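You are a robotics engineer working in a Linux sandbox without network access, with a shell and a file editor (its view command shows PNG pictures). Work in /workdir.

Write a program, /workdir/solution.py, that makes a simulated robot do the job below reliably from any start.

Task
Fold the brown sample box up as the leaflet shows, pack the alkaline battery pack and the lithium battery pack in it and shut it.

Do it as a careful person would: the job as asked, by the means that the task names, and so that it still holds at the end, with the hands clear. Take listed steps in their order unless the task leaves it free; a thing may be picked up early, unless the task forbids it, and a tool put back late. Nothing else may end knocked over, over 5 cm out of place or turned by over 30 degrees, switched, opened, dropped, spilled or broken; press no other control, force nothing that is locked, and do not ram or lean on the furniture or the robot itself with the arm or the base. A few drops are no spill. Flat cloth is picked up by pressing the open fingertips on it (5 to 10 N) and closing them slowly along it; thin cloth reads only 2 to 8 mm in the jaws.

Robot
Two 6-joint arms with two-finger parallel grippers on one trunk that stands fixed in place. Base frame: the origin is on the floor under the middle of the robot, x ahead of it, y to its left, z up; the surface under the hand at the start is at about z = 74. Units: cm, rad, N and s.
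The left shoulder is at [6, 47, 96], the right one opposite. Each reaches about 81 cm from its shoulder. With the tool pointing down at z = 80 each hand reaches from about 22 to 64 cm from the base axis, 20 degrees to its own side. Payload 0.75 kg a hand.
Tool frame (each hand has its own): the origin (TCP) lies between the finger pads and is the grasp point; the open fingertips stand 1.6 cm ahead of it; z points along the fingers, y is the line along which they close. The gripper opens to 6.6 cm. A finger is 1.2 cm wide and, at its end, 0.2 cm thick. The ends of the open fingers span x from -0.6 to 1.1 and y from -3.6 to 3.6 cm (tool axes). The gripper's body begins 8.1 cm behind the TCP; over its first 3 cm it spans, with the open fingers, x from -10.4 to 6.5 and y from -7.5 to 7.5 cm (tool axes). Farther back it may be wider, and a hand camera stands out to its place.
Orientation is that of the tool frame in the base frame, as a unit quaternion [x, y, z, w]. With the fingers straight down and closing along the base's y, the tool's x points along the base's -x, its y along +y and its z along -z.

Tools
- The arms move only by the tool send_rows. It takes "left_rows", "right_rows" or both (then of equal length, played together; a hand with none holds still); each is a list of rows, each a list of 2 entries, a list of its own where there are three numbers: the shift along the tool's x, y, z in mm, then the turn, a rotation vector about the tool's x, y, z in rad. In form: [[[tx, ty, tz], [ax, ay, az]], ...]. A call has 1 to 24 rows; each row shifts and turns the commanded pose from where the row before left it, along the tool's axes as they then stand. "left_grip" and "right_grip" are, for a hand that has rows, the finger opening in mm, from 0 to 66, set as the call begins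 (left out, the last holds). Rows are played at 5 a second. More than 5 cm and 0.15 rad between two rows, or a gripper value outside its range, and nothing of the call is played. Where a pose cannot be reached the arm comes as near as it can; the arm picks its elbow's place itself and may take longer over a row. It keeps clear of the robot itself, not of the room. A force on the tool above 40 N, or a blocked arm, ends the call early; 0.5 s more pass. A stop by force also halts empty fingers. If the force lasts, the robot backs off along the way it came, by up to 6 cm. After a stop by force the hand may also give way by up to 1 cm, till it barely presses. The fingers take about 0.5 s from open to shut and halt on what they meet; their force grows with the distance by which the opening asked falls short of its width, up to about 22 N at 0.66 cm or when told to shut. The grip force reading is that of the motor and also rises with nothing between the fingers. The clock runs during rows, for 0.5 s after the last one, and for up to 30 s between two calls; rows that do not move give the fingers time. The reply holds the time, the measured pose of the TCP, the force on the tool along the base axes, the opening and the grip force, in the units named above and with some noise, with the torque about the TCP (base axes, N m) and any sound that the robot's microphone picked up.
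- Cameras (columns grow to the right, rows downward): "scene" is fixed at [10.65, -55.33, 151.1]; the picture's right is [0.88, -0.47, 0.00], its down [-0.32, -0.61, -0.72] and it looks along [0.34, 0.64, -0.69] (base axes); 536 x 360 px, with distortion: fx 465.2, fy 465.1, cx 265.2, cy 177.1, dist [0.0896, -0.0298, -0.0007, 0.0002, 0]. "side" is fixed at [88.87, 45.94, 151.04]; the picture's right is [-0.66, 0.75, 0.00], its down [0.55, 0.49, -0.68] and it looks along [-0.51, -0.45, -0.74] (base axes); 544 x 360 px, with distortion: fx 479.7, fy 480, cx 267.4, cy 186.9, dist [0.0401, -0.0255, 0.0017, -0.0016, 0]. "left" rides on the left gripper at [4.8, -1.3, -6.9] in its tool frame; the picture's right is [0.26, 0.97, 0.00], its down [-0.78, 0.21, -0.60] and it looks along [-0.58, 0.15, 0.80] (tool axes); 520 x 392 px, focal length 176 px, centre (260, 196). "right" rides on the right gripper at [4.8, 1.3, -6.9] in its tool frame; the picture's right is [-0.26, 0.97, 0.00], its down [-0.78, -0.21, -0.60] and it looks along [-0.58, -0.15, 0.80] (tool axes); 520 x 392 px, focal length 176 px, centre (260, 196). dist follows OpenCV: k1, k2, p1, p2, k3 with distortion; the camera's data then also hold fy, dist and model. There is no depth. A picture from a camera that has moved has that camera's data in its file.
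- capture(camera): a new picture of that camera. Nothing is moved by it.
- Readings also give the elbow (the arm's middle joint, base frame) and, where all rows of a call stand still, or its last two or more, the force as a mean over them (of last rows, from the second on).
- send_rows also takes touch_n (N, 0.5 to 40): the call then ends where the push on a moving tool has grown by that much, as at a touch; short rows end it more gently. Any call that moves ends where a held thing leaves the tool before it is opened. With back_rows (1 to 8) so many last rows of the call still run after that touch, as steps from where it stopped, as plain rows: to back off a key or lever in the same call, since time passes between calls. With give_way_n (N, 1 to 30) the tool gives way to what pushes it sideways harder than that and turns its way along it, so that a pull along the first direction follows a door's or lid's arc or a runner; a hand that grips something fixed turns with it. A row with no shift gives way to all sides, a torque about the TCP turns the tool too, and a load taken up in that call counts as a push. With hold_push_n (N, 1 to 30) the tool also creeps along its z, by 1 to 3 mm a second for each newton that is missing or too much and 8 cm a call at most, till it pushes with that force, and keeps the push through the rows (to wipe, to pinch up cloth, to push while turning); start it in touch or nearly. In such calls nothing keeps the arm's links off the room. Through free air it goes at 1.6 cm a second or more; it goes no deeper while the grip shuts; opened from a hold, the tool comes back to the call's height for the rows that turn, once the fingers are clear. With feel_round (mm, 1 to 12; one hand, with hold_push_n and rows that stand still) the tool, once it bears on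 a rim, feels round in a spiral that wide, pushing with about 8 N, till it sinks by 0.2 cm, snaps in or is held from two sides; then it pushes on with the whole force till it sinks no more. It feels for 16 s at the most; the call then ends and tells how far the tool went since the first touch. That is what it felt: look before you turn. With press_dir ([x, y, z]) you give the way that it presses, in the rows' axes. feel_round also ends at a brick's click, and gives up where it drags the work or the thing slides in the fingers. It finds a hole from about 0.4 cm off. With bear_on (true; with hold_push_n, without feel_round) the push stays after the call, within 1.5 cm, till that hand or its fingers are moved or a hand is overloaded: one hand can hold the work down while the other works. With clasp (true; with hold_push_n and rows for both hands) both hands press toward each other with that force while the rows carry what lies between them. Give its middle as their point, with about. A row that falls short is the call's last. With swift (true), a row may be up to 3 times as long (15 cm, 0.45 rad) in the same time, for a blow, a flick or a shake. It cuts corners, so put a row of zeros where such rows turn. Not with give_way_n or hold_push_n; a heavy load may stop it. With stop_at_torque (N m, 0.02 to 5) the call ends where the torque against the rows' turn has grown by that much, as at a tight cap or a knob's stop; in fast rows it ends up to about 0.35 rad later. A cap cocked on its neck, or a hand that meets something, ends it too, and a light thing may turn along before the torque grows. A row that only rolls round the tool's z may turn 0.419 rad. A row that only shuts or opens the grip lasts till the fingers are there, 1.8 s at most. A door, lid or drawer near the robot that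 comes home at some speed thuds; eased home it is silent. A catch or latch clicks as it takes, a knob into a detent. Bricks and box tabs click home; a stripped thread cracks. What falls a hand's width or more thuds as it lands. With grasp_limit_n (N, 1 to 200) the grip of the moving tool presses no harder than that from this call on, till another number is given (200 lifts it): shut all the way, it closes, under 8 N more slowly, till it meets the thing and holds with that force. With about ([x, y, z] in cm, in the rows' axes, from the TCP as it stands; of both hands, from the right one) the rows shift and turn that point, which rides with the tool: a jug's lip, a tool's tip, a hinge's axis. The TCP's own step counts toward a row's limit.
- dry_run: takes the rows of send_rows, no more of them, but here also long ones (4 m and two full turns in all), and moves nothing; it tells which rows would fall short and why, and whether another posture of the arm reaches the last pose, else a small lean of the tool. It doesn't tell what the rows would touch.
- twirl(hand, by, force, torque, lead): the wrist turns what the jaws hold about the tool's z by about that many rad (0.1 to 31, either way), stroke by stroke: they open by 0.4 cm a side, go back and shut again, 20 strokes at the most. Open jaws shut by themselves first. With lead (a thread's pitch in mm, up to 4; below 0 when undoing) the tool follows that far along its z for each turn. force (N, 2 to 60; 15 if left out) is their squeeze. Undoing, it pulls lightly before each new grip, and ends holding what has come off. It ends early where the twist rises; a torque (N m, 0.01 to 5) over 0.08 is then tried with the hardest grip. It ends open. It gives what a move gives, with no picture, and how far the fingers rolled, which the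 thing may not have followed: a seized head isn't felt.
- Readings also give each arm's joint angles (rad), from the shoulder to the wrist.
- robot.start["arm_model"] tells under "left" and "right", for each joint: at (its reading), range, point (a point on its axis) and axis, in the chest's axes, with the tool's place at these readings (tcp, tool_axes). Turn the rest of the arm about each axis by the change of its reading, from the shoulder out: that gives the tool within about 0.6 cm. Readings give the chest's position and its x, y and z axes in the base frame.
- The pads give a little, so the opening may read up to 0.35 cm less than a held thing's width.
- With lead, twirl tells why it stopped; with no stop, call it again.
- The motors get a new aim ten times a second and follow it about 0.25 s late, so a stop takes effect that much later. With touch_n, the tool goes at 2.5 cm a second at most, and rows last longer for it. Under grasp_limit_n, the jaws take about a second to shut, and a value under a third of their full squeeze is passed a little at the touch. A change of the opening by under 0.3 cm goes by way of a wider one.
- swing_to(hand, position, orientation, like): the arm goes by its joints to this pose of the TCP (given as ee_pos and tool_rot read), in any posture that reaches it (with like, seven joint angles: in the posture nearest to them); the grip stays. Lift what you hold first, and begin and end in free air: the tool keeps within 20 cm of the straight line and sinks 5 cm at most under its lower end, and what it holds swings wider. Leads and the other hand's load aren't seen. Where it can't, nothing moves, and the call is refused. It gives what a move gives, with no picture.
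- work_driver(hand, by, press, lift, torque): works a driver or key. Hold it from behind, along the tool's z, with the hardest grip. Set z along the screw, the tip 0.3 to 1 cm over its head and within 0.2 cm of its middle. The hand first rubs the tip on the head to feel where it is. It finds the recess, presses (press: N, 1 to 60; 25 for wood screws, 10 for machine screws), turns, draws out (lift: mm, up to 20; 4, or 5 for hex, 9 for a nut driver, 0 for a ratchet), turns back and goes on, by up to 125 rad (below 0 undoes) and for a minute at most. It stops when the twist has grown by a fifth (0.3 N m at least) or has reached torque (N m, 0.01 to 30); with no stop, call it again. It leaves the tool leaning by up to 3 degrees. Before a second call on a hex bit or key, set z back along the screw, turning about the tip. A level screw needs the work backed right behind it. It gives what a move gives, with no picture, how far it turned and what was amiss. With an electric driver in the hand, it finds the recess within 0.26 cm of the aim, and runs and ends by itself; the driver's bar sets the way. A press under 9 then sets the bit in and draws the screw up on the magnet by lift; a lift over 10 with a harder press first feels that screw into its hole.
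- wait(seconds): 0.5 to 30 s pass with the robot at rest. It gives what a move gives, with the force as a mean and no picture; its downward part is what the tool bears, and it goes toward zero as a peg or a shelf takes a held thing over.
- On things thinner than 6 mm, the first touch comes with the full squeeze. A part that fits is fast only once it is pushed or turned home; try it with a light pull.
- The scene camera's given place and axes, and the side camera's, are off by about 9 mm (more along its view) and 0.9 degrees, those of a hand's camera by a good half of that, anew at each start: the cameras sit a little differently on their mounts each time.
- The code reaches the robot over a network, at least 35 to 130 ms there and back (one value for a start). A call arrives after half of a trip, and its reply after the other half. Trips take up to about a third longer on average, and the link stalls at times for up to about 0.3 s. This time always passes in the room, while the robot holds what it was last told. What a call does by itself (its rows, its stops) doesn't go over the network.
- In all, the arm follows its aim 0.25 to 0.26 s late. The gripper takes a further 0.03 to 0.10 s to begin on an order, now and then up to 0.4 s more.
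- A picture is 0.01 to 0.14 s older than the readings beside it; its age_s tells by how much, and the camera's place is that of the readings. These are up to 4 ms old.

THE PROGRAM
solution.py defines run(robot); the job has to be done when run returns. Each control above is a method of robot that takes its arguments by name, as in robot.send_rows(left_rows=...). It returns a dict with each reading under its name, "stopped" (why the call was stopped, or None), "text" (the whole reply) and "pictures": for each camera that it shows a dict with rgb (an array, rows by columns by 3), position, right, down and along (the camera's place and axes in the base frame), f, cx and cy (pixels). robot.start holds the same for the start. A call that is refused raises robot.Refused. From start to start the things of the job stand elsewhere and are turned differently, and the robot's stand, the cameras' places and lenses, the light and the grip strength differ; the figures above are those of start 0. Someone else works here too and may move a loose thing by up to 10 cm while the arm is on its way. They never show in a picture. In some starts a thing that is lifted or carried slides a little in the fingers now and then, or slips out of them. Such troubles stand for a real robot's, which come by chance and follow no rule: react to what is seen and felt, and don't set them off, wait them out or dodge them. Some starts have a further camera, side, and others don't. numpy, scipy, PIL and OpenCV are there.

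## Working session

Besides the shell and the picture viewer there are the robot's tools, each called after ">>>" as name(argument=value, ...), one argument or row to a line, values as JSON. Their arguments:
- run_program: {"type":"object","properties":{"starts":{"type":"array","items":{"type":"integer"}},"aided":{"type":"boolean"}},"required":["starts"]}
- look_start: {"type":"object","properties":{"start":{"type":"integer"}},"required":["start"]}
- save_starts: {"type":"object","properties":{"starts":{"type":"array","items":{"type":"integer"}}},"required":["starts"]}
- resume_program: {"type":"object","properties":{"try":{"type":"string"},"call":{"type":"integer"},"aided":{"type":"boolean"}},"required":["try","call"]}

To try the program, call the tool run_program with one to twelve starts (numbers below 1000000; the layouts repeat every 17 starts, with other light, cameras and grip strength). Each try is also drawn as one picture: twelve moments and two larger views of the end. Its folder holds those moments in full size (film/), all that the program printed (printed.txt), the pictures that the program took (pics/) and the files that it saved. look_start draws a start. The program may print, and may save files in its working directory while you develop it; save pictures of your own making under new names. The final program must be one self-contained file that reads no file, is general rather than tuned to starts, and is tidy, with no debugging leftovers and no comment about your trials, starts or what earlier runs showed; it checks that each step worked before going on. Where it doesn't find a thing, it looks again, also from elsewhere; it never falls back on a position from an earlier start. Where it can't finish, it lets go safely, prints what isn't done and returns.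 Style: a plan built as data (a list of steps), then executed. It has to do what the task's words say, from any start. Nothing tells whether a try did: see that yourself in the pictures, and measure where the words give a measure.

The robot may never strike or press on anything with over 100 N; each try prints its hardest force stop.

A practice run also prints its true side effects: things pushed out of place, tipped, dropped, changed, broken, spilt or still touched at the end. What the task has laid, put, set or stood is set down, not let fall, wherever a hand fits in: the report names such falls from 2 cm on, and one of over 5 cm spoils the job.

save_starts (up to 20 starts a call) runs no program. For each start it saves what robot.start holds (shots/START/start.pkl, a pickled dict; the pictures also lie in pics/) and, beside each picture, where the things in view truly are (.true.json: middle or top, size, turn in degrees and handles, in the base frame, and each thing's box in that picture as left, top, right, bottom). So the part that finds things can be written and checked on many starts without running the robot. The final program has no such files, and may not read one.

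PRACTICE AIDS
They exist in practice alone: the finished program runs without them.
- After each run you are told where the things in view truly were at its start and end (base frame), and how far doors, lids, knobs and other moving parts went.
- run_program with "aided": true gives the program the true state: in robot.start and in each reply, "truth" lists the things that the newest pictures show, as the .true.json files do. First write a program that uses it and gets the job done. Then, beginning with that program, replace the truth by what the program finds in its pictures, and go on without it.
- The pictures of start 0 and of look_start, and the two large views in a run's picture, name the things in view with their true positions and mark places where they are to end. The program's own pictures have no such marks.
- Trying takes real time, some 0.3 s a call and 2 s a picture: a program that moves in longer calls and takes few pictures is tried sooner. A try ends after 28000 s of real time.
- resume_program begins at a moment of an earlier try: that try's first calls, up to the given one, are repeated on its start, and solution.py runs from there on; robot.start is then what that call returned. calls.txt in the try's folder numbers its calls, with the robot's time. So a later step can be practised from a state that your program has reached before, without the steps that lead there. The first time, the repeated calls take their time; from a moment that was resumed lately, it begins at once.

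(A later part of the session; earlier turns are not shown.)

```bash
cd /workdir/dev; cat e_move.py g_hands.py
```

```text
# ---------------------------------------------------------------- moving

STIFFNESS = np.array([150, 265, 230, 40, 50, 30]) * 100.0    # N cm / rad
FRICTION = np.radians([0.2, 0.35, 0.58, 0.3, 0.33, 0.3])
LOADED_FRICTION = np.radians([0, 1.0, 0, 0, 0, 0])
DROOP = np.radians([0, 1.4, 0.9, 0, 0, 0])


class Aim:
    """A pose that a tool is to truly reach, at so many cm a row, pressing with a force (N, base axes)."""

    def __init__(self, tool, pace=3.0, press=(0, 0, 0), by_joints=False):
        self.tool, self.pace, self.press, self.by_joints = tool, pace, np.array(press, float), by_joints


class Arm:
    """Turns aims into rows, leading each joint by the angle that its friction holds it back."""

    def __init__(self, world, hand, q):
        self.world, self.hand, self.chain = world, hand, world.chains[hand]
        self.lag = np.zeros((2, 6))
        self.restart(q, self.chain.forward(q))

    def restart(self, q, command):
        self.q, self.command, self.way, self.press = q, command, np.zeros(6), np.zeros(3)

    def lead(self, q, way, press):
        levers = self.chain.weight_levers(q)
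        tool, points, axes = self.chain.links(q)
        torque = np.cross(axes, apply(tool, [TIP_X, 0, TIP_Z]) - points) @ press
        learnt = (self.lag[0] * (1 - way) + self.lag[1] * (1 + way)) / 2
        return way * (FRICTION + LOADED_FRICTION * np.abs(levers)) - DROOP * levers + learnt + torque / STIFFNESS

    def posture(self, tool):
        """The readings for a tool pose, with the elbow up and the wrist bent down, and the miss."""
        heading = np.arctan2(*(tool[:2, 3] - self.chain.points[0, :2])[::-1])
        roll = (heading - np.arctan2(*-tool[1::-1, 0]) + np.pi) % (2 * np.pi) - np.pi
        sign = self.chain.axes[0, 2]
        guess = np.array([sign * heading, 0.3, 1.2, 0, 1.4, sign * np.clip(roll, -2.6, 2.6)])
        return self.world.readings_for(self.hand, tool, guess)

    def stations(self, aims, q):
        """The joint readings and force for each row along the aims."""
        here, press, out = self.world.tool(self.hand, q), self.press, []
        for aim in aims:
            d = gap(here, aim.tool)
            if aim.by_joints:
                goal, miss = self.posture(aim.tool)
                if miss > 0.3:
                    raise Failed(f"the {self.hand} hand cannot reach {np.round(aim.tool[:3, 3], 1)}")
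                count = int(max(np.linalg.norm(d[:3]) / aim.pace, np.abs(goal - q).max() / 0.125)) + 1
                out += [(p, aim.press) for p in np.linspace(q, goal, count + 1)[1:]]
                here, press, q = aim.tool, aim.press, goal
                continue
            count = int(np.ceil(max(np.linalg.norm(d[:3]) / aim.pace, np.linalg.norm(d[3:]) / min(0.11, 0.1 * aim.pace),
                                    np.linalg.norm(aim.press - press) / 4, 0.5)))
            for share in np.arange(1, count + 1) / count:
                q, miss = self.world.readings_for(self.hand, blend(here, aim.tool, share), q)
                if miss > 0.3:
                    raise Failed(f"the {self.hand} hand cannot reach {np.round(aim.tool[:3, 3], 1)}")
                out.append((q, press + share * (aim.press - press)))
            here, press = aim.tool, aim.press
        return out

    def commands(self, stations, q):
        """The commanded poses that bring the arm from readings q through the stations."""
        out, way = [], self.way
        for target, press in stations:
            way = np.clip(way + (target - q) / 0.001, -1, 1)
            q = target
            out.append((self.chain.forward(q + self.lead(q, way, press)), q, way, press))
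        return out

    def learn(self, before, q):
        """Take in how far the joints that just ran freely have fallen short."""
        ran = (np.abs(self.way) == 1) & ((q - before) * self.way > 0.004)
        short = np.clip(self.q - q, -0.01, 0.01) * ran
        self.lag += 0.5 * short * np.array([self.way < 0, self.way > 0])


def row_between(a, b):
    step = inverse(a) @ b
    return [(10 * step[:3, 3]).tolist(), rotvec_of(step[:3, :3]).tolist()]


class Rig:
    """The robot, driven by true poses."""

    def __init__(self, robot):
        self.robot, self.carrying, self.clicks = robot, False, 0
        self.world = World(robot.start)
        self.read(robot.start)
        self.arms = {hand: Arm(self.world, hand, self.joints[hand]) for hand in HANDS}

    def read(self, reply):
        self.reply = reply
        self.clicks += str(reply.get("heard")).count("click")
        self.joints = {hand: np.array(reply[hand + "_joint angles"])[JOINTS] for hand in HANDS}
        self.widths = {hand: reply[hand + "_gripper_width"] for hand in HANDS}

    def tool(self, hand):
        return self.world.tool(hand, self.joints[hand])

    def measured(self, hand):
        return pose(self.reply[hand + "_ee_pos"], Rotation.from_quat(self.reply[hand + "_tool_rot"]).as_matrix())

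    def wait(self, seconds):
        self.read(self.robot.wait(seconds=seconds))

    def view(self, camera):
        return View(camera, self.robot.capture(camera=camera)["pictures"][camera], self.joints, self.widths)

    def swing(self, hand, target):
        """Go through free air by the joints; afterwards the commanded pose is known."""
        arm = self.arms[hand]
        q, _ = arm.posture(target)
        command = arm.chain.forward(q)
        self.read(self.robot.swing_to(hand=hand, position=command[:3, 3].tolist(),
                                      orientation=Rotation.from_matrix(command[:3, :3]).as_quat().tolist(),
                                      like=np.insert(q, 2, 0).tolist()))
        arm.restart(q, command)

    def move(self, aims, grips=None, free=False, **options):
        """Play {hand: [Aim, ...]} together; grips gives {hand: opening in cm}."""
        plans = {hand: arm.commands(arm.stations(aims[hand], self.joints[hand]), self.joints[hand]) if hand in aims
                 else [(arm.command, arm.q, arm.way, arm.press)] for hand, arm in self.arms.items()}
        rows = [{hand: plan[min(i, len(plan) - 1)] for hand, plan in plans.items()}
                for i in range(max(len(plan) for plan in plans.values()))]
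        options.update({hand + "_grip": 10 * width for hand, width in (grips or {}).items()})
        while rows:
            before, rows = self.joints, self.shortened(rows)
            hands = [hand for hand in HANDS if hand in aims or not np.allclose(rows[-1][hand][0], self.arms[hand].command)]
            rows = rows[self.play(hands, rows[:24], options):]
            for hand in aims if free else ():
                self.arms[hand].learn(before[hand], self.joints[hand])

    def shortened(self, rows):
        """The same rows, with those that are too long cut up."""
        last, out = {hand: arm.command for hand, arm in self.arms.items()}, []
        for row in rows:
            steps = [gap(last[hand], state[0]) for hand, state in row.items()]
            count = int(max(max(np.linalg.norm(d[:3]) / 4.8, np.linalg.norm(d[3:]) / 0.145) for d in steps)) + 1
            for share in np.arange(1, count + 1) / count:
                out.append({hand: (blend(last[hand], state[0], share), *state[1:]) for hand, state in row.items()})
            last = {hand: state[0] for hand, state in row.items()}
        return out

    def play(self, hands, rows, options):
        """Send rows and tell how many were done. Card that slides out between the fingers only interrupts them."""
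        call = dict(options)
        for hand in hands:
            arm = self.arms[hand]
            call[hand + "_rows"] = []
            for row in rows:
                call[hand + "_rows"].append(row_between(arm.command, row[hand][0]))
                arm.command, arm.q, arm.way, arm.press = row[hand]
        self.read(self.robot.send_rows(**call))
        trouble = self.reply["stopped"] or ("out of reach" in self.reply["text"] and "out of reach")
        if not trouble:
            return len(rows)
        for hand in HANDS if self.reply["stopped"] else hands:
            self.arms[hand].restart(self.joints[hand], self.measured(hand))
        row = re.search(r"row (\d+).*left the tool", trouble)
        if row is None or self.carrying:
            raise Failed(f"a move was stopped: {trouble}")
        return min(int(row[1]), len(rows)) - 1
# ---------------------------------------------------------------- working at the box

PAD_X, PAD_HALF = 0.15, 0.75
HOLD, CREASE_TORQUE = 18.0, 27.0
NONE = np.zeros(3)


def tilt(lean):
    return turn(np.radians(np.cross(EZ, lean)))


class Stance:
    """How a hand stands: the side that its camera is on, the degrees by which it leans back from the camera
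    and over to a side, its opening, and the side of the finger whose tip is meant."""

    def __init__(self, camera, back=0.0, over=NONE, width=0.0, finger=NONE):
        x = unit(camera)
        self.rot = tilt(over) @ tilt(-back * x) @ np.column_stack([x, np.cross(x, EZ), -EZ])
        self.width = width
        self.tip = np.array([PAD_X, np.sign(self.rot[:, 1] @ finger) * width / 2, TIP_Z])

    def tool_at(self, point):
        return pose(point + PAD_HALF * abs(self.rot[2, 0]) * EZ - self.rot @ self.tip, self.rot)

    def point_of(self, tool):
        return apply(tool, self.tip) - PAD_HALF * abs(tool[2, 0]) * EZ


def pointing(tip, ahead, camera):
    """The tool pose with the fingertips' middle at tip, the fingers pointing ahead and the camera to that side."""
    z = unit(ahead)
    y = unit(np.cross(z, camera))
    rot = np.column_stack([np.cross(y, z), y, z])
    return pose(tip - rot @ [PAD_X, 0, TIP_Z], rot)


class Lever:
    """A flat stretch of card that turns about one hinge, cut across at a place along that hinge.

    With a length below zero it is the stretch on the floor's side of the hinge."""

    def __init__(self, hinge, length, station=0.0):
        axis = PANELS[hinge][2]
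        self.hinge, self.length, self.out = hinge, abs(length), np.sign(length) * np.cross(EZ, axis)
        self.pivot = hinge_point(hinge) + station * np.abs(axis)

    def ray(self, angle):
        return cosd(angle) * self.out + sind(angle) * EZ

    def edge(self, angle):
        return self.pivot + self.length * self.ray(angle)


class Hands:
    """The two hands' moves in the box frame. The bow hand works at the front wall, the stern hand at the lid."""

    def __init__(self, rig):
        self.rig, self.world = rig, rig.world
        self.bow, self.stern = HANDS if np.cos(self.world.part("box")[5]) < 0 else HANDS[::-1]
        self.near = EX if self.bow == "left" else -EX
        self.inward = {self.bow: EY, self.stern: -EY}
        self.holding = {}

    def aim_at(self, tool, pace=3.0, press=NONE, by_joints=False):
        box = self.world.box()
        return Aim(box @ tool, pace, box[:3, :3] @ press, by_joints)

    def aim(self, stance, point, pace=3.0, press=NONE, by_joints=False):
        return self.aim_at(stance.tool_at(np.array(point, float)), pace, press, by_joints)

    def touch(self, hand, point, pace=3.0, press=NONE, by_joints=False):
        """An aim for the shut fingertips at a point in the base frame, leaning as far as the reach needs."""
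        inward = (self.world.chains[hand].points[0] - point) * [1, 1, 0]
        lean = np.clip(2.8 * (np.linalg.norm(inward) - 53), 0, 42)
        return Aim(Stance(inward, -lean).tool_at(point), pace, press, by_joints)

    def where(self, hand, stance):
        return stance.point_of(inverse(self.world.box()) @ self.rig.tool(hand))

    def follow(self, hand, *aims, width=None, free=False):
        self.rig.move({hand: aims}, None if width is None else {hand: width}, free=free)

    def rise(self, hand, height):
        """Aims that take the push off a hand where it is and lift its fingertips to a height."""
        tool = self.rig.tool(hand)
        now = apply(tool, [PAD_X, 0, TIP_Z])[2] - TABLE_Z
        self.holding.pop(hand, None)
        if now > height - 0.5:
            return []
        clear = pose(max(4.5 - now, 0) * EZ) @ tool
        return [Aim(tool, 1.0), Aim(clear, 2.0), Aim(clear @ pose((height - max(now, 4.5)) / tool[2, 2] * EZ))]

    def come(self, hand, stance, point, height=9.0):
        """Bring a hand over the walls to a point in free air."""
        point = np.array(point, float)
        above = point + stance.rot[:, 2] * max(height - point[2], 0) / stance.rot[2, 2]
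        self.follow(hand, *self.rise(hand, height), self.aim(stance, above, 4.0, by_joints=True), free=False)
        self.follow(hand, self.aim(stance, point), width=stance.width, free=True)

    def stand_aside(self, hand, y, height=10.0):
        stance = Stance(self.inward[hand], 25, width=self.rig.widths[hand])
        if abs(y) - np.sign(y) * self.where(hand, stance)[1] > 1.0 or hand in self.holding:
            self.come(hand, stance, (0, y, height), height)

    def hold(self, hand, x, y, width=6.0, back=25.0, surface=CARD):
        """Pin the card to the table with the open fingertips."""
        if hand in self.holding and tuple(self.holding[hand][1][:2]) == (x, y):
            return
        stance, point = Stance(self.inward[hand], back, width=width), np.array([x, y, surface])
        self.come(hand, stance, (x, y, max(5, surface + 2.5)))
        self.look(hand)
        self.follow(hand, self.aim(stance, point + 0.8 * EZ, 2.0), self.aim(stance, point, 0.5),
                    self.aim(stance, point, 0.5, -HOLD * EZ))
        self.holding[hand] = stance, point

    def clamp(self, hand, foot):
        """Take a side between the fingers, which sets it upright, and press the box down there."""
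        stance, out = Stance(self.inward[hand], 25, width=4.0), np.sign(foot[0]) * EX
        self.come(hand, stance, foot + 0.7 * out + 5.5 * EZ)
        self.look(hand)
        self.follow(hand, self.aim(stance, foot + 0.5 * out + 0.9 * EZ, 1.5))
        self.follow(hand, *[self.aim(stance, foot + 0.7 * EZ, 0.3)] * 4, width=0)
        self.follow(hand, self.aim(stance, foot + CARD * EZ, 0.5, -HOLD * EZ))
        self.holding[hand] = stance, foot + CARD * EZ

    def slide(self, hand, distance):
        """Draw the box along the table with the hand that holds it, till it is that far ahead of the robot."""
        shift = distance - self.world.box()[0, 3]
        if abs(shift) > 1.0:
            tool = pose(shift * EX) @ self.rig.tool(hand)
            self.follow(hand, Aim(self.rig.tool(hand), 1.0, -10 * EZ), Aim(tool, 1.0, 4 * np.sign(shift) * EX - 10 * EZ),
                        Aim(tool, 1.0, -HOLD * EZ))
            self.world.x[self.world.index["box"][0]] += shift
            self.world.box_may_have_moved(0.7, 0.04)

    def braced(self, hand, *aims):
        """Follow aims while the other hand holds against half of their hardest push."""
        holder = self.bow if hand == self.stern else self.stern
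        brace = self.aim(*self.holding[holder])
        brace.press = -0.5 * max((aim.press * [1, 1, 0] for aim in aims), key=np.linalg.norm) - HOLD * EZ
        self.rig.move({hand: aims, holder: [brace]})

    def stroke(self, hand, stance, lever, start, top, pushes, dwell):
        """Set a finger's pad against a panel's edge, carry the edge up its arc, hold it there and let it back.

        pushes tells, as (angle, N), how hard the pad bears on the edge; at first only friction lifts it."""
        def push(angle):
            return np.interp(angle, *zip(*pushes))

        self.come(hand, stance, lever.edge(start) + lever.out + 4.5 * EZ)
        self.look(hand)
        reach = np.interp(start, (0, 90), (0.8, 1.3))
        depth = min(lever.edge(start)[2], 1.2)
        touch = lever.edge(start) - depth * EZ
        low = -5 * EZ if depth < 0.6 else NONE
        self.follow(hand, self.aim(stance, touch + reach * lever.out + EZ, 2.0),
                    self.aim(stance, touch + reach * lever.out, 0.5, low))
        self.braced(hand, *[self.aim(stance, touch, 0.4, share * low - push(start) * lever.out) for share in (1, 0.3, 0.3)])

        def station(angle, bearing):
            across = np.interp(angle - start, (0, 15), (0, CREASE_TORQUE * np.interp(angle, (40, 90, 130, 145), (1, 0.6, 0.6, 1.7))))
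            press = across / lever.length * lever.ray(angle + 90) - push(angle) * lever.ray(angle)
            tip = lever.edge(angle) - min(depth, lever.length / 4) * lever.ray(max(angle, 80))
            pace = lever.length * np.interp(angle - start, (2, 10, 60), (0.012, 0.04, 0.12 if depth < 0.6 else 0.16))
            return self.aim(stance, tip, pace if bearing else 2 * pace, press * bearing)

        count = int((top - start) / 8) + 2
        self.braced(hand, *[station(a, 1) for a in np.linspace(start + 2, top, count)])
        self.rig.wait(dwell)
        rest = 0.35 * (top - 10)
        self.braced(hand, *[station(a, 0) for a in np.linspace(top - 5, rest, count // 3 + 2)],
                    self.aim(stance, lever.edge(rest) + 1.5 * lever.out), self.aim(stance, lever.edge(rest) + 1.5 * lever.out + 4 * EZ))
```

```bash
cd /workdir/dev; cat h_steps.py
```

```text
# ---------------------------------------------------------------- the steps

ROLL = ("front", "top", "inner")
STATION, WIDTH = {"side": 0.0, "wing": 17.5}, {"side": 3.75, "wing": 2.9}


def rolled(angle):
    """The way that a panel of the front wall's roll points when it has turned by this angle in all."""
    return sind(angle) * EZ - cosd(angle) * EY


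def on_roll(angles, along):
    """The point on the inner wall's middle line that lies so far beyond its crease."""
    front, top, inner = np.cumsum(angles)
    return hinge_point("front") + WALL * rolled(front) + (TOP_Y - INNER_Y) * rolled(top) + along * rolled(inner)


def on_lid(back, lid, along, flap=0.0, down=0.0):
    """A point on the lid's outer face, so far from its hinge, or from there so far down the flap."""
    poses = panel_poses({"back": back, "lid": lid, "flap": flap})
    return apply(poses["flap" if down else "lid"], (0, LID_Y + along + down, 0))


class Job(Hands):

    def measure_room(self):
        """The blank as it lies shows where the table is free: how far ahead its near and far side are worked."""
        ahead = apply(self.world.box(), EDGE_POINTS)[:, 0]
        self.room = {1: np.clip(ahead.min() + 13, 38, 41.5), -1: min(38, ahead.max() - 16.5)}

    def angle(self, hinge):
        return self.world.angles()[hinge]

    def bring(self, station):
        """Draw the box with both hands till it lies across the robot with this place along it straight ahead."""
        goal = pose((self.room[-1], station * self.near[0], TABLE_Z), turn(np.pi * EZ * (self.bow == "left")))
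        for _ in range(4):
            spots = {hand: min((np.array([x, y, CARD]) for x in (0, -5, 5)),
                               key=lambda spot: max(abs(apply(self.world.box(), spot)[0] - 38), 6))
                     for hand, y in ((self.bow, -10 if self.angle("front") < 10 else -1), (self.stern, 19))}
            miss = gap(self.world.box(), goal)
            if np.linalg.norm(miss[:2]) < 1.8 and abs(miss[5]) < 0.06:
                return
            for hand in sorted(HANDS, key=lambda hand: hand not in self.holding):
                self.follow(hand, *self.rise(hand, 9),
                            self.touch(hand, apply(self.world.box(), spots[hand] + 8 * EZ), 4.0, by_joints=True), width=0)
                self.look(hand)
            start = self.world.box()
            down = -10 * EZ
            self.rig.move({hand: [self.touch(hand, apply(start, spot + EZ), 2.0), self.touch(hand, apply(start, spot), 0.5),
                                  self.touch(hand, apply(start, spot), 0.5, down)] for hand, spot in spots.items()})
            count = int(np.linalg.norm(miss[:2]) + 25 * abs(miss[5])) // 2 + 2
            stages = [blend(start, goal, share) for share in np.arange(1, count + 1) / count]
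            self.rig.move({hand: [self.touch(hand, apply(stage, spot), 5.0, down + 4 * unit(apply(goal, spot) - apply(start, spot)))
                                  for stage in stages] for hand, spot in spots.items()})
            self.rig.move({hand: self.rise(hand, 9) for hand in HANDS})
            self.world.place_box(*goal[:2, 3], rotvec_of(goal[:3, :3])[2], 1.0, 0.05)
            self.look(self.bow)
            self.look(self.stern)
        raise Failed("the box does not come to the place where both hands reach it")

    def loosen(self, part, s):
        """Pin a side or a wing and tilt the rest up from it: with that leverage friction is enough."""
        hinge, station, width = (part, s * int(self.near[0])), STATION[part], WIDTH[part]
        crease = abs(hinge_point(hinge)[0])
        lever = Lever(hinge, -2 * crease - width, station)
        for push in (10, 13, 8, 13, None):
            if self.angle(hinge) >= 12:
                return
            if push is None:
                raise Failed(f"the {hinge} does not come off the table")
            self.stand_aside(self.bow, station - 14)
            self.hold(self.stern, (crease + 0.95) * hinge[1], station, width=0)
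            self.stroke(self.bow, Stance(-EY, -28, 7 * lever.out, 5.0, lever.out), lever, 0, 48, [(0, push)], 3)
            self.follow(self.stern, *self.rise(self.stern, 9))
            self.look(self.stern, hinge, 20)

    def fold(self, hand, stance, lever, top, enough, pushes):
        """Overfold a panel so that its crease takes a set, and let it spring back."""
        for extra in (0, 5, 10, 10, None):
            start = self.angle(lever.hinge)
            if start >= enough:
                return
            if extra is None:
                raise Failed(f"the {lever.hinge} does not stay up")
            self.stroke(hand, stance, lever, start, top + extra, pushes, 5)
            self.look(hand, lever.hinge, 0.62 * (top + extra - 10))

    def stand_up(self, part, s, top, enough):
        """Fold a side or a wing up while the other hand pins the card beside it."""
        hand, holder = (self.bow, self.stern) if part == "side" else (self.stern, self.bow)
        way, station = self.inward[hand], STATION[part]
        self.stand_aside(hand, station - 14 * way[1])
        self.hold(holder, 0, station + 2.5 * way[1], width=4.5)
        self.slide(holder, self.room[s])
        lever = Lever((part, s * int(self.near[0])), WIDTH[part], station - 3.2 * way[1])
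        self.fold(hand, Stance(-way, -25, 10 * lever.out, 4.5, lever.out), lever, top, enough, [(30, 9), (60, 0)])

    def turn_ear(self, s, e):
        """Push an ear round, low down so that its side does not tip in."""
        room, s = self.room[s], s * int(self.near[0])
        ear = ("ear", s, e)
        hand, holder = (self.bow, self.stern) if e < 0 else (self.stern, self.bow)
        self.stand_aside(hand, 14 * e)
        self.hold(holder, 0, -2.5 * e, width=4.5)
        self.slide(holder, room)
        stance = Stance(e * EY, -25, 7 * s * EX, 4.5, s * EX)

        def ray(angle):
            return cosd(angle) * e * EY - sind(angle) * s * EX

        def tip(angle, height=0.75):
            return np.array([s * (SIDE_X + 0.1), e * EAR_Y, height]) + 3.3 * ray(angle - 4 - 10 * abs(sind(angle)))

        for top in (140, 145, 150, 150, None):
            start = self.angle(ear)
            if start >= 75:
                return
            if top is None:
                raise Failed(f"the {ear} does not stay in")
            self.come(hand, stance, tip(start - 30, 6))
            self.look(hand)
            self.follow(hand, self.aim(stance, tip(start - 30), 1.5),
                        *[self.aim(stance, tip(a), 0.7, 2 * ray(a + 90)) for a in np.arange(top, start, -15)[::-1]])
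            self.rig.wait(5)
            self.follow(hand, *[self.aim(stance, tip(a)) for a in (top - 20, 100, 70)], self.aim(stance, tip(60, 7), 2.0))
            self.look(hand, ear, 85)

    def square_side(self, s):
        """Turning the ears leaves a side leaning out; push it upright again."""
        lever = Lever(("side", s * int(self.near[0])), 3.75, -3.2)
        self.stand_aside(self.bow, -14)
        self.hold(self.stern, 0, 2.5, width=4.5)
        self.slide(self.stern, self.room[-1])
        stance = Stance(-EY, -25, 10 * lever.out, 4.5, lever.out)
        self.come(self.bow, stance, lever.pivot + 2.5 * lever.out + 5.5 * EZ)
        self.look(self.bow)
        self.follow(self.bow, *[self.aim(stance, lever.pivot + out * lever.out + up * EZ, pace, -push * lever.out) for out, up, pace, push in
                                ((2.2, 2.7, 2.0, 0), (0.1, 2.7, 0.6, 2), (0.1, 2.7, 0.6, 2), (1.6, 2.7, 0.8, 0), (1.6, 6.5, 2.0, 0))])
        self.look(self.bow, lever.hinge, 82)

    def raise_front(self):
        self.stand_aside(self.bow, -14)
        self.hold(self.stern, 0, 4.0, width=4.0, back=30)
        lever = Lever("front", 7.77)
        if self.angle("front") < 10:
            self.stroke(self.bow, Stance(self.near, 0, 10 * lever.out, 4.5, lever.out), lever, 0, 50, [(8, 12), (25, 4)], 3)
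            self.look(self.bow, "front", 20)
        self.fold(self.bow, Stance(self.near, 0, 20 * lever.out, 4.5, lever.out), lever, 92, 38, [(30, 4), (60, 0)])

    def roll_angles(self):
        return np.array([self.angle(hinge) for hinge in ROLL])

    def crimp(self, hinge, reach, goal, force):
        """Grip the inner wall and bend a crease of the roll at the fingertips, so that rolling will not load the ears."""
        hand, start = self.bow, self.roll_angles()

        def grip(angles, back=0.0, force=0.0, pace=1.0):
            slope = max(sum(angles), 60)
            return self.aim(Stance(self.near, 0, (slope - 90) * EY), on_roll(angles, reach + back), pace,
                            -force * rolled(sum(angles[:ROLL.index(hinge)]) + 90))

        self.hold(self.stern, 0, 5.5, width=4.0, back=35)
        self.come(hand, Stance(self.near, 0, (max(sum(start), 60) - 90) * EY, 3.6), on_roll(start, 5.5))
        self.look(hand)
        self.follow(hand, grip(start))
        self.follow(hand, *[grip(start)] * 4, width=0)
        self.braced(hand, grip(0.7 * start + 0.3 * np.array(goal), force=0.7 * force), grip(goal, force=force))
        self.rig.wait(5)
        rest = np.array([max(goal[0], 22), *np.maximum(0.63 * (np.array(goal[1:]) - 10), 0)])
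        self.braced(hand, grip(rest))
        self.follow(hand, *[grip(rest)] * 3, grip(rest, 5.5 - reach, pace=2.0), width=3.4)
        self.look(hand, hinge, rest[ROLL.index(hinge)])

    def set_front(self):
        lever = Lever("front", 4.0)
        self.fold(self.bow, Stance(self.near, 0, 15 * lever.out, 6.0, lever.out), lever, 84, 36, [(30, 7), (60, 0)])

    def lock_front(self):
        """One finger rolls the inner wall over while the other backs the front wall; then they squeeze its tabs home."""
        hand, start = self.bow, self.roll_angles()
        rolling = Stance(self.near, 0, -42 * EY, 3.1, EY)
        first = on_roll(start, 2.4) - 0.15 * rolled(sum(start) + 90)
        away = -rolled(sum(start) + 90)

        def astride(lean, outer, width, z, down, inward, pace=0.4):
            return self.aim(Stance(self.near, 0, -lean * EY, width, -EY), (0, outer, z), pace, inward * EY - down * EZ)

        self.come(hand, rolling, first + 1.8 * away + 2 * EZ, 11)
        self.look(hand)
        self.braced(hand, self.aim(rolling, first + 1.5 * away), self.aim(rolling, first, 0.6),
                    astride(42, -9.0, 3.1, 2.85, 1, 4, 0.6))
        self.braced(hand, astride(42, -8.3, 3.1, 2.8, 1, 4))
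        self.braced(hand, astride(25, -8.25, 3.1, 2.9, 5, 2, 0.6))
        self.braced(hand, astride(10, -8.15, 3.1, 2.6, 9, 1, 0.6))
        self.braced(hand, astride(0, -8.1, 3.1, 1.9, 10, 1, 0.6))
        self.follow(hand, *[astride(0, -7.6, 2.2, 1.2, 6, 0)] * 4, width=2.2)
        for _ in range(3):
            for width in (1.5, 0):
                self.follow(hand, *[astride(0, -7.6, width, 1.0, 6, 0)] * 4, width=width)
            self.follow(hand, astride(0, -7.3, 0, 0.9, 16, 0))
            self.rig.wait(5)
            if self.rig.clicks:
                break
        self.follow(hand, Aim(self.rig.tool(hand), 1.0), Aim(pose(0.3 * EZ) @ self.rig.tool(hand), 1.0))
        self.follow(hand, *[Aim(self.rig.tool(hand))] * 3, width=3.0)
        self.press_roll()

    def press_roll(self):
        stance = Stance(EY, width=3.0)
        self.come(self.bow, stance, (0, -7.0, 5.5), 6)
        self.look(self.bow)
        self.follow(self.bow, self.aim(stance, (0, -7.0, 4.2), 1.0), self.aim(stance, (0, -7.0, 4.1), 0.5, -25 * EZ))
        self.rig.wait(2)
        self.follow(self.bow, *self.rise(self.bow, 9))
        self.look(self.bow)

    def raise_back(self):
        self.stand_aside(self.stern, 30)
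        self.hold(self.bow, 0, 2.0, width=4.5)
        lever = Lever("back", 20.85)
        stance = Stance(self.near, 0, 10 * lever.out, 4.5, lever.out)
        for push in (9, 12, 7, 10, None):
            if self.angle("back") + self.angle("lid") > 5:
                break
            if push is None:
                raise Failed("the lid does not come off the table")
            self.stroke(self.stern, stance, lever, 0, 35, [(0, push)], 2)
            self.look(self.stern, "back", 10)
        self.stroke(self.stern, stance, lever, self.angle("back") + 0.8 * self.angle("lid"), 96, [(8, 5), (60, 0)], 6)
        self.look(self.stern, "back", 35)

    def lid(self):
        """The lid's place in the box frame, and the ways along it toward the flap and out of its inner face."""
        place = panel_poses(self.world.angles())["lid"]
        return place, place[:3, 1], place[:3, 2]

    def along_lid(self, tool, width):
        """Bring the stern hand to a pose at the lid from beyond the flap's end, and look on the way."""
        def standing_off(distance):
            return self.aim_at(pose(distance * self.lid()[1]) @ tool(), 3.0, by_joints=distance > 8)

        self.follow(self.stern, *self.rise(self.stern, 12), standing_off(10))
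        self.follow(self.stern, standing_off(7.5), width=width, free=True)
        self.look(self.stern)
        self.follow(self.stern, standing_off(4), self.aim_at(tool(), 1.0))

    def leave_lid(self, width):
        tool = self.rig.tool(self.stern)
        way = self.world.box()[:3, :3] @ self.lid()[1]
        self.follow(self.stern, *[Aim(tool)] * 3, Aim(pose(4 * way) @ tool, 1.5), width=width)

    def twist_wing(self, s):
        """Grip a wing by its end and roll the hand about its crease."""
        hand, wing = self.stern, ("wing", s * int(self.near[0]))

        def grip(angle):
            place, along, inner = self.lid()
            ray = cosd(angle) * wing[1] * EX + sind(angle) * inner
            return pointing(apply(place, (wing[1] * WING_X, 22.4, CARD / 2)) + 2.0 * ray, -along - 0.25 * ray, s * ray)

        self.hold(self.bow, 0, 2.0, width=4.5)
        self.slide(self.bow, self.room[s])
        start = self.angle(wing)
        self.along_lid(lambda: grip(start), 2.6)
        self.follow(hand, *[self.aim_at(grip(start))] * 4, width=0)
        self.braced(hand, *[self.aim_at(grip(a), 1.0) for a in np.linspace(start, 120, 7)[1:]])
        self.rig.wait(5)
        self.braced(hand, *[self.aim_at(grip(a), 1.0) for a in (100, 85, 70)])
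        self.leave_lid(1.6)
        self.look(hand, wing, 68)

    def pinch_wing(self, s, slant=20):
        """Squeeze a wing down on the lid, with the jaws so slanted that it stops short of lying flat."""
        hand, wing = self.stern, ("wing", s * int(self.near[0]))

        def jaws():
            place, along, inner = self.lid()
            out = wing[1] * EX
            closing, across = cosd(slant) * inner + sind(slant) * out, cosd(slant) * out - sind(slant) * inner
            return pointing(apply(place, (wing[1] * WING_X, 21.0, CARD / 2)) + 1.1 * closing - 0.2 * across, -along, s * across)

        self.hold(self.bow, 0, 2.0, width=4.5)
        self.along_lid(jaws, 5.4)
        self.follow(hand, *[self.aim_at(jaws())] * 4, width=0)
        self.rig.wait(4)
        self.look(hand)
        self.leave_lid(5.6)
        self.look(hand, wing, 93)

    def crimp_flap(self):
        hand, lever, start = self.stern, Lever("back", FLAP_Y - END_Y), self.angle("back") + self.angle("lid")

        def grip(angle, slope, along=0.5, force=0.0, pace=1.5):
            return self.aim(Stance(self.near, 0, (90 - slope) * EY), lever.edge(angle) + along * lever.ray(slope), pace,
                            -force * lever.ray(angle + 90))

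        self.hold(self.bow, 0, 2.0, width=4.5)
        self.come(hand, Stance(self.near, 0, 45 * EY, 4.5), lever.edge(start) + 4.5 * lever.ray(start), 14)
        self.look(hand)
        self.follow(hand, grip(start, 45))
        self.follow(hand, *[grip(start, 45)] * 4, width=0)
        self.braced(hand, grip(start, 65, force=1.5), grip(18, 135, force=1.5))
        self.rig.wait(5)
        self.braced(hand, grip(25, 92))
        self.follow(hand, *[grip(25, 92)] * 3, grip(25, 92, 5.0), width=4)
        self.look(hand, "flap", 66)

    def lower_lid(self):
        """Push the lid over till its wings are between the sides."""
        hand, stance = self.stern, Stance(-EY, 55, width=4.0)
        self.hold(self.bow, 0, -7.3, width=4.0, back=40, surface=WALL + CARD)
        self.stand_aside(hand, 30, 22)
        self.look(hand)
        back, lid = self.angle("back"), self.angle("lid")

        def push(back, lid, pace, force):
            return self.aim(stance, on_lid(back, lid, 11.5 - lid / 25), pace, force * rolled(90 - back - lid))

        self.follow(hand, self.aim(stance, on_lid(back, lid, 11.0) + 4 * EY, by_joints=True), width=4.0, free=True)
        self.braced(hand, push(back, lid, 1.5, 0), *[push(a, lid, 2.0, 2) for a in np.linspace(back, 90, 5)[1:]],
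                    *[push(90, a, 2.0, 3) for a in np.linspace(lid, 38, 4)[1:]])
        for angle in (46, 54, 70):
            self.braced(hand, push(90, angle, 0.7, 3))

    def tuck_flap(self):
        """Cradle the lid's front edge, push the flap in against the other hand and lead it down behind the front wall."""
        hand, backing = self.bow, Stance(-EY, 35, width=4.0)
        stance = Stance(self.near, 0, -28 * EY, 3.4, -EY)

        def cradle(lid, flap, force, pace=0.5, shift=NONE):
            return self.aim(stance, on_lid(90, lid, FLAP_Y - LID_Y, flap, 2.0) + shift, pace, force * EY)

        self.follow(hand, self.aim(*self.holding.pop(hand), 1.0), self.aim(Stance(EY, 40, width=4.0), (0, -11, 6), 1.5))
        self.follow(hand, self.aim(stance, (0, -11, 10), by_joints=True), width=3.4, free=True)
        self.look(hand)
        flap = self.angle("flap")
        self.follow(hand, cradle(70, flap, 0, 2.0, 1.5 * EZ - EY), cradle(72, flap, 0))
        self.follow(self.stern, *self.rise(self.stern, 11), self.aim(backing, (0, 11, 8)), self.aim(backing, (0, 9.5, 2.8)),
                    self.aim(backing, (0, END_Y + CARD, 2.8), 0.6))
        back_up = self.aim(backing, (0, END_Y + CARD, 2.8), 0.6, -9 * EY)
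        self.rig.move({hand: [cradle(73, 85, 6), cradle(75, 112, 10)], self.stern: [back_up]})
        self.look(hand)
        self.follow(hand, cradle(81, 108, 10))
        self.look(hand)
        home = Stance(self.near, 0, -28 * EY, 3.4, EY)
        back_up.press *= 0.3
        self.rig.move({hand: [self.aim(home, on_lid(90, 81, 12.7), 0.5), self.aim(home, on_lid(90, 90, 12.7), 0.5, -12 * EZ)],
                       self.stern: [back_up]})
        self.rig.wait(5)
        self.rig.move({hand: self.rise(hand, 10), self.stern: [self.aim(backing, (0, 11, 4), 1.0), self.aim(backing, (0, 14, 10))]})
        self.look(hand)
```

```bash
cd /workdir/dev; cat c_world.py d_fit.py
```

```text
# ---------------------------------------------------------------- what the robot knows

def hand_camera_mount(hand):
    s = 1 if hand == "right" else -1
    right, along = unit([-0.2567 * s, 0.9665, 0]), unit([-0.5772, -0.1534 * s, 0.8021])
    down = unit(np.cross(along, right))
    return pose([4.75, 1.3 * s, -6.93], np.column_stack([np.cross(down, along), down, along]))


class View:
    """One picture, with its lens and the arm's readings when it was taken."""

    def __init__(self, camera, picture, joints, widths):
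        self.camera, self.lens, self.joints, self.widths = camera, picture, joints, widths
        self.rgb = picture["rgb"].astype(np.float32)
        self.size = np.array(self.rgb.shape[1::-1])
        self.grey = gaussian_filter(self.rgb.mean(2), 0.7)
        self.warmth = gaussian_filter(self.rgb[..., 0] - self.rgb[..., 2], 0.7)

    def pixels(self, points):
        """Pixels of points that are given in the camera's frame."""
        lens = self.lens
        depth = np.maximum(points[..., 2], 0.3)
        x, y = points[..., 0] / depth, points[..., 1] / depth
        if "dist" in lens:
            k1, k2, p1, p2, k3 = lens["dist"]
            r = np.minimum(x * x + y * y, 1.5)
            g = 1 + r * (k1 + r * (k2 + r * k3))
            x, y = x * g + 2 * p1 * x * y + p2 * (r + 2 * x * x), y * g + p1 * (r + 2 * y * y) + 2 * p2 * x * y
        return np.stack([lens["cx"] + lens["f"] * x, lens["cy"] + lens.get("fy", lens["f"]) * y], -1)

    def inside(self, pixels, margin=3):
        return ((pixels > margin) & (pixels < self.size - 1 - margin)).all(-1)


def sample(image, pixels):
    return map_coordinates(image, [pixels[..., 1], pixels[..., 0]], order=1, mode="nearest")


class World:
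    """A Kalman filter over the arms' and cameras' errors, the box's pose and its hinges."""

    def __init__(self, start):
        self.chains = {hand: Chain(start, hand) for hand in HANDS}
        self.fixed = {name: pose(p["position"], Rotation.from_matrix(
            np.column_stack([p["right"], p["down"], p["along"]])).as_matrix())
            for name, p in start["pictures"].items() if name not in HANDS}
        spreads = {"box": [5, 5, 0.15, 0.001, 0.001, 0.3], "hinges": [0.2] * len(HINGES),
                   "jitter": [0.05] * 3 + [0.002] * 3}
        for hand in HANDS:
            spreads[hand, "offsets"] = [0.025, 0.02, 0.02, 0.05, 0.04, 0.05]
            spreads[hand, "sag"] = [1e-4, 0.015, 0.015, 0.02, 0.02, 1e-4]
            spreads[hand] = [0.4, 0.4, 0.6] + [0.007] * 3
        for name in self.fixed:
            spreads[name] = [0.7, 0.7, 1.2] + [0.012] * 3
        ends = np.cumsum([len(s) for s in spreads.values()])
        self.index = {key: np.arange(end - len(s), end) for (key, s), end in zip(spreads.items(), ends)}
        self.spreads = spreads
        self.x = np.zeros(ends[-1])
        self.cov = np.diag(np.concatenate(list(spreads.values())) ** 2)

    def reset(self, index, values, spreads):
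        self.x[index] = values
        self.cov[index, :] = self.cov[:, index] = 0
        self.cov[index, index] = np.square(spreads)

    def place_box(self, x, y, yaw, shift=3.0, twist=0.15):
        self.reset(self.index["box"][[0, 1, 5]], [x, y, yaw], [shift, shift, twist])

    def box_may_have_moved(self, shift, twist):
        index = self.index["box"][[0, 1, 5]]
        self.cov[index, index] += np.square([shift, shift, twist])

    def expect(self, name, angle, spread):
        self.reset(self.index["hinges"][[HINGES.index(name)]], [angle], [spread])

    def part(self, key, x=None):
        return (self.x if x is None else x)[self.index[key]]

    def angles(self, x=None):
        return dict(zip(HINGES, self.part("hinges", x)))

    def box(self, x=None):
        b = self.part("box", x)
        return pose(b[:3] + TABLE_Z * EZ, turn([b[3], b[4], 0]) @ turn(b[5] * EZ))

    def joint_errors(self, hand, q, x=None):
        return self.part((hand, "offsets"), x) + self.part((hand, "sag"), x) * self.chains[hand].weight_levers(q)

    def tool(self, hand, q, x=None):
        """Where the tool truly is at these readings."""
        return self.chains[hand].forward(q + self.joint_errors(hand, q, x))

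    def readings_for(self, hand, target, q):
        """The readings, near q, at which the tool truly is at target, and the miss."""
        errors = self.joint_errors(hand, q)
        true, miss = self.chains[hand].solve(target, q + errors)
        return true - self.joint_errors(hand, true - errors), miss

    def mount(self, hand, x=None):
        return hand_camera_mount(hand) @ nudge(self.part(hand, x))

    def camera(self, view, x=None):
        name = view.camera
        if name in HANDS:
            t = self.tool(name, view.joints[name], x) @ self.mount(name, x)
        else:
            t = self.fixed[name] @ nudge(self.part(name, x))
        return t @ nudge(self.part("jitter", x))

    def step(self, x, jac, residuals, weights):
        """One Gauss-Newton step from x, with the filter's state as the prior."""
        info = jac.T @ (jac * weights[:, None])
        cov = np.linalg.solve(np.eye(len(x)) + self.cov @ info, self.cov)
        return self.x + cov @ (info @ (x - self.x) - jac.T @ (weights * residuals)), (cov + cov.T) / 2


def finger_edges(width):
    """Points on the fingers' outline as the hand camera sees it, their tangents, and a point within."""
    points, tangents, within = [], [], []
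    for s in (1, -1):
        near = np.array([TIP_X + TIP_HALF, s * (width / 2 - 0.04), TIP_Z])
        far = near - 2 * TIP_HALF * EX
        up_near, up_far = np.array([0.189, s * 0.477, -1]), np.array([-0.332, s * 0.084, -1])
        for a, b in ((0.8 * near + 0.2 * far, 0.2 * near + 0.8 * far), (near + 0.3 * up_near, near + 2.2 * up_near),
                     (far + 0.3 * up_far, far + 2.8 * up_far)):
            points += list(np.linspace(a, b, 10))
            tangents += [b - a] * 10
            within += [(near + far + up_near + up_far) / 2] * 10
    return np.array(points), np.array(tangents), np.array(within)


def edge_normals(view, to_camera, points, tangents, outward):
    """Pixels of edge points, and the edges' normals in the picture."""
    pixels = view.pixels(apply(to_camera, points))
    along = view.pixels(apply(to_camera, points + 0.02 * tangents)) - pixels
    normals = along[:, ::-1] * [1, -1] / (np.linalg.norm(along, axis=1)[:, None] + 1e-9)
    out = view.pixels(apply(to_camera, points + 0.02 * outward)) - pixels
    return pixels, normals * np.where((out * normals).sum(1) < 0, -1, 1)[:, None]


def calibrate_mount(world, view):
    """Find how a hand camera sits on its gripper from the open fingers in its picture."""
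    hand = view.camera
    points, tangents, within = finger_edges(view.widths[hand])
    light = gaussian_filter(view.rgb.max(2), 0.6)
    shade = np.log(light + 25)
    to_camera = inverse(hand_camera_mount(hand))
    _, normals = edge_normals(view, to_camera, points, tangents, points - within)
    sideways = np.arange(-1.6, 1.6, 0.08)
    shifts = np.stack(np.meshgrid(sideways, sideways, np.arange(-2, 2.1, 0.25)), -1).reshape(-1, 3)
    pixels = view.pixels(apply(to_camera, points) - shifts[:, None])
    contrast = sample(shade, pixels + 2.5 * normals) - sample(shade, pixels - 2.5 * normals)
    x = world.x.copy()
    x[world.index[hand][:3]] = shifts[np.minimum(contrast, 0.5).mean(1).argmax()]
    for reach in (6, 4, 3, 2, 2):
        pixels, normals = edge_normals(view, inverse(world.mount(hand, x)), points, tangents, points - within)
        offsets = np.arange(-reach, reach + 0.01, 0.1)
        line = pixels[:, None] + normals[:, None] * offsets[:, None]
        rise = sample(light, line + normals[:, None]) - sample(light, line - normals[:, None])
        miss = -offsets[rise.argmax(1)]
        jac = np.zeros((len(points), len(x)))
        for i in world.index[hand]:
            moved = view.pixels(apply(inverse(world.mount(hand, x + 1e-4 * (np.arange(len(x)) == i))), points))
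            jac[:, i] = ((moved - pixels) * normals).sum(1) / 1e-4
        found = rise.max(1) > 10
        x, cov = world.step(x, jac, miss, found / (1 + (3 * miss / reach) ** 2) / 0.7 ** 2)
    if np.mean(found & (np.abs(miss) < 0.8)) < 0.7:
        return False
    world.x, world.cov = x, cov
    return True


# ---------------------------------------------------------------- seeing the box

GRID = 20


def flat_labels():
    """A map of the flat blank: which panel lies at each place, or -1."""
    labels = np.full((50 * GRID, 28 * GRID), -1, np.int32)
    for i, outline in [(i, PANELS[n][3]) for i, n in enumerate(NAMES)] + [(-1, slot) for slot in SLOTS]:
        corners = np.round(((np.array(outline) + [14, 18]) * GRID - 0.5) * 16).astype(np.int32)
        cv2.fillPoly(labels, [corners], i, shift=4)
    return labels


LABELS = flat_labels()


def label_at(points):
    cells = np.clip(np.nan_to_num((points[..., :2] + [14, 18]) * GRID), 0, [28 * GRID - 1, 50 * GRID - 1]).astype(int)
    return LABELS[cells[..., 1], cells[..., 0]]


def blank_edges():
    """Points along all panels' edges: place, tangent, outward way, panel, and the panel joined there or -1."""
    rows = []
    for i, name in enumerate(NAMES):
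        for outline in [PANELS[name][3]] + (SLOTS if name == "floor" else []):
            corners = np.c_[np.array(outline, float), np.zeros(len(outline))]
            for a, b in zip(corners, np.roll(corners, -1, 0)):
                count = int(np.linalg.norm(b - a) / 0.4)
                for share in (np.arange(count) + 0.5) / max(count, 1) if count > 1 else ():
                    point, tangent = a + share * (b - a), unit(b - a)
                    out = np.cross(tangent, EZ)
                    out = -out if label_at(point + 0.1 * out) == i else out
                    rows.append((point, tangent, out, i, label_at(point + 0.1 * out)))
    return [np.array(column) for column in zip(*rows)]


EDGE_POINTS, EDGE_TANGENTS, EDGE_OUT, EDGE_PANEL, EDGE_JOINED = blank_edges()
CARRIED_BY = np.array([[hinge in lineage(name) for hinge in HINGES] for name in NAMES])


def first_hit(poses, eye, points):
    """For rays from the eye through points: the first panel hit (or -1), and how far along (1 at the point)."""
    panel, share = np.full(len(points), -1), np.full(len(points), np.inf)
    for i, name in enumerate(NAMES):
        back = inverse(poses[name])
        origin, rays = apply(back, eye), (points - eye) @ back[:3, :3].T
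        face = CARD if origin[2] > CARD / 2 else 0
        t = (face - origin[2]) / np.where(np.abs(rays[:, 2]) < 1e-9, 1e-9, rays[:, 2])
        hit = (t > 0) & (t < share) & (label_at(origin + t[:, None] * rays) == i)
        panel[hit], share[hit] = i, t[hit]
    return panel, share


def gripper_hulls(width):
    """Convex pieces that cover a gripper, in its tool frame: two fingers, the body and its bracket."""
    def slab(xs, ys, z):
        return [(x, y, z) for x in xs for y in ys]
    fingers = [slab((-0.15, 0.9), (s * width / 2, s * (width / 2 + 0.2)), TIP_Z)
               + slab((-2.3, 2.1), (s * width / 2, s * (width / 2 + 2.8)), -4.0)
               + slab((-2.3, 2.1), (s * width / 2, s * (width / 2 + 2.8)), -8.1) for s in (1, -1)]
    body = slab((-4, 4), (-7.5, 7.5), -8.1) + slab((-4, 4), (-7.5, 7.5), -11) + slab((-4, 4), (-3, 3), -22)
    bracket = slab((-10.4, -4), (-2.5, 2.5), -7.5) + slab((-10.4, -4), (-2.5, 2.5), -13)
    return [np.array(piece) for piece in fingers + [body, bracket]]


def robot_mask(world, view, margin=4):
    """The part of a picture that the grippers and forearms may cover."""
    mask = np.zeros(view.grey.shape, np.uint8)
    to_camera = inverse(world.camera(view))
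    cube = np.array([(x, y, z) for x in (-1, 1) for y in (-1, 1) for z in (-1, 1)])
    for hand in HANDS:
        hulls = gripper_hulls(view.widths[hand])
        if hand == view.camera:
            pieces = [apply(inverse(world.mount(hand)), hull) for hull in hulls[:2]]
        else:
            tool = to_camera @ world.tool(hand, view.joints[hand])
            joints = apply(to_camera, world.chains[hand].links(view.joints[hand])[1])
            pieces = [apply(tool, hull) for hull in hulls]
            pieces += [np.vstack([joints[a] + 3.5 * cube, joints[b] + 3.5 * cube]) for a, b in ((1, 2), (2, 4))]
        for piece in pieces:
            dense = np.concatenate([(piece[:, None] * t + piece * (1 - t)).reshape(-1, 3) for t in (0, 0.15, 0.3, 0.5)])
            dense = dense[dense[:, 2] > 1]
            if len(dense):
                outline = cv2.convexHull(np.clip(view.pixels(dense), -3000, 3000).round().astype(np.int32))
                cv2.fillConvexPoly(mask, outline, 1)
    return cv2.dilate(mask, np.ones((2 * margin + 1,) * 2))


class Edges:
    """The box's edges that a view should show in a given state."""

    def __init__(self, world, view, x, mask, only=None):
        self.view, self.mask = view, mask
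        self.to_camera = inverse(world.camera(view, x)) @ world.box(x)
        self.poses = poses = panel_poses(world.angles(x))
        eye = inverse(self.to_camera)[:3, 3]
        stack = np.array([poses[name] for name in NAMES])
        height = ((eye - stack[:, :3, 3]) * stack[:, :3, 2]).sum(1) - CARD / 2
        keep = EDGE_JOINED < EDGE_PANEL
        if only is not None:
            keep &= CARRIED_BY[EDGE_PANEL, HINGES.index(only)] & (EDGE_JOINED != NAMES.index(PANELS[only][0]))
        panel, joined = EDGE_PANEL[keep], EDGE_JOINED[keep]
        rots = stack[panel, :3, :3]
        flat = EDGE_POINTS[keep] + CARD * (height[panel] > 0)[:, None] * EZ
        points, tangents, out = (np.einsum("nij,nj->ni", rots, v) for v in (flat, EDGE_TANGENTS[keep], EDGE_OUT[keep]))
        points += stack[panel, :3, 3]
        pixels, normals = edge_normals(view, self.to_camera, points, tangents, out)
        distance = np.linalg.norm(points - eye, axis=1)
        depth = apply(self.to_camera, points)[:, 2]
        across = np.cross(tangents, (points - eye) / distance[:, None])
        across *= np.sign((across * out).sum(1))[:, None] / (np.linalg.norm(across, axis=1)[:, None] + 1e-9)
        beyond, beyond_at = first_hit(poses, eye, points + 0.2 * across)
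        front_at = first_hit(poses, eye, points - 0.05 * across)[1]
        seen = (depth > 3) & view.inside(pixels) & (sample(mask, pixels) == 0)
        seen &= (np.minimum(front_at, beyond_at) > 1 - 0.6 / distance)
        bend = (rots[:, :, 2] * stack[joined, :3, 2]).sum(1)
        crease = (joined >= 0) & (bend > cosd(12)) & (height[panel] > 0)
        kind = np.where(crease, CREASE, np.where(beyond < 0, OUTLINE, SEAM))
        self.points, self.pixels, self.normals, self.panel, self.kind, self.depth = (
            a[seen] for a in (points, pixels, normals, panel, kind, depth))

    def strength(self, offsets):
        """How well the picture shows each edge at these offsets along its normal; 1 is barely."""
        view, normals = self.view, self.normals[:, None]
        line = self.pixels[:, None] + normals * offsets[:, None]
        step = np.abs(sample(view.grey, line - normals) - sample(view.grey, line + normals))
        brown = sample(view.warmth, line - 2.5 * normals) > 0.33 * (sample(view.grey, line - 2.5 * normals) + 10)
        outline = (sample(view.warmth, line - normals) - sample(view.warmth, line + normals)) * brown
        wide = np.clip(0.3 * view.lens["f"] / self.depth, 1.5, 6)[:, None, None] * normals
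        valley = np.minimum(sample(view.grey, line - wide), sample(view.grey, line + wide)) - sample(view.grey, line)
        kind = self.kind[:, None]
        strength = np.where(kind == OUTLINE, outline / 9, np.where(kind == CREASE, valley / 3, step / 5))
        return strength * view.inside(line) * (sample(self.mask, line) == 0)

    def jacobian(self, world, x):
        """How each edge moves along its normal with the state."""
        view, jac = self.view, np.zeros((len(self.points), len(x)))
        in_camera = apply(self.to_camera, self.points)
        pull = np.stack([((view.pixels(in_camera + 1e-3 * e) - self.pixels) * self.normals).sum(1) / 1e-3
                         for e in np.eye(3)], 1) @ self.to_camera[:3, :3]
        wrench = np.c_[pull, np.cross(self.points, pull)]
        keys = ["box", "jitter", view.camera] + [(view.camera, k) for k in ("offsets", "sag") if view.camera in HANDS]
        back = inverse(self.to_camera)
        for i in np.concatenate([world.index[key] for key in keys]):
            y = x + 1e-5 * (np.arange(len(x)) == i)
            moved = back @ inverse(world.camera(view, y)) @ world.box(y)
            jac[:, i] = wrench @ np.r_[moved[:3, 3], moved[2, 1], moved[0, 2], moved[1, 0]] / 1e-5
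        for k, name in enumerate(HINGES):
            t = self.poses[name]
            axis = t[:3, :3] @ PANELS[name][2]
            twist = np.r_[np.cross(apply(t, hinge_point(name)), axis), axis] * np.pi / 180
            jac[:, world.index["hinges"][k]] = wrench @ twist * CARRIED_BY[self.panel, k]
        return jac


OUTLINE, CREASE, SEAM = range(3)


def fit_box(world, view, x=None):
    """Fit the model to a picture. Gives the state, its covariance and the share of the edges that were found."""
    world.reset(world.index["jitter"], 0, world.spreads["jitter"])
    mask = robot_mask(world, view)
    x = world.x.copy() if x is None else x
    cov, share = world.cov, 0.0
    for limit in (30, 24, 16, 10, 6, 4, 3, 2.5):
        edges = Edges(world, view, x, mask)
        if len(edges.points) < 25:
            return x, cov, 0.0
        jac = edges.jacobian(world, x)
        doubt = np.sqrt(np.einsum("ni,ij,nj->n", jac, world.cov, jac))
        reach = np.clip(2.5 * doubt, 2.5, limit)
        offsets = np.arange(-limit, limit + 0.01, 0.25)
        strength = np.minimum(edges.strength(offsets), np.inf if limit < 8 else 4)
        strength = strength * (np.abs(offsets) <= reach[:, None]) * (1 - 0.4 * (offsets / reach[:, None]) ** 2 * (limit > 4))
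        miss = -offsets[strength.argmax(1)]
        found = (strength.max(1) > 1) & (np.abs(miss) < reach - 0.2) & ((edges.kind == OUTLINE) | (reach < 8))
        spread = np.hypot(1.2, 0.15 * view.lens["f"] / edges.depth) * np.where(edges.kind == OUTLINE, 1, 1.5)
        residuals = miss
        for _ in range(3):
            weights = found / spread ** 2 / (1 + (residuals / np.maximum(reach / 4, 0.8)) ** 2)
            new, cov = world.step(x, jac, miss, weights)
            residuals = miss + jac @ (new - x)
        x = new
        sure = edges.kind == OUTLINE
        share = (found & (np.abs(residuals) < 1.5))[sure].sum() / max(sure.sum(), 20)
    return x, cov, share
```

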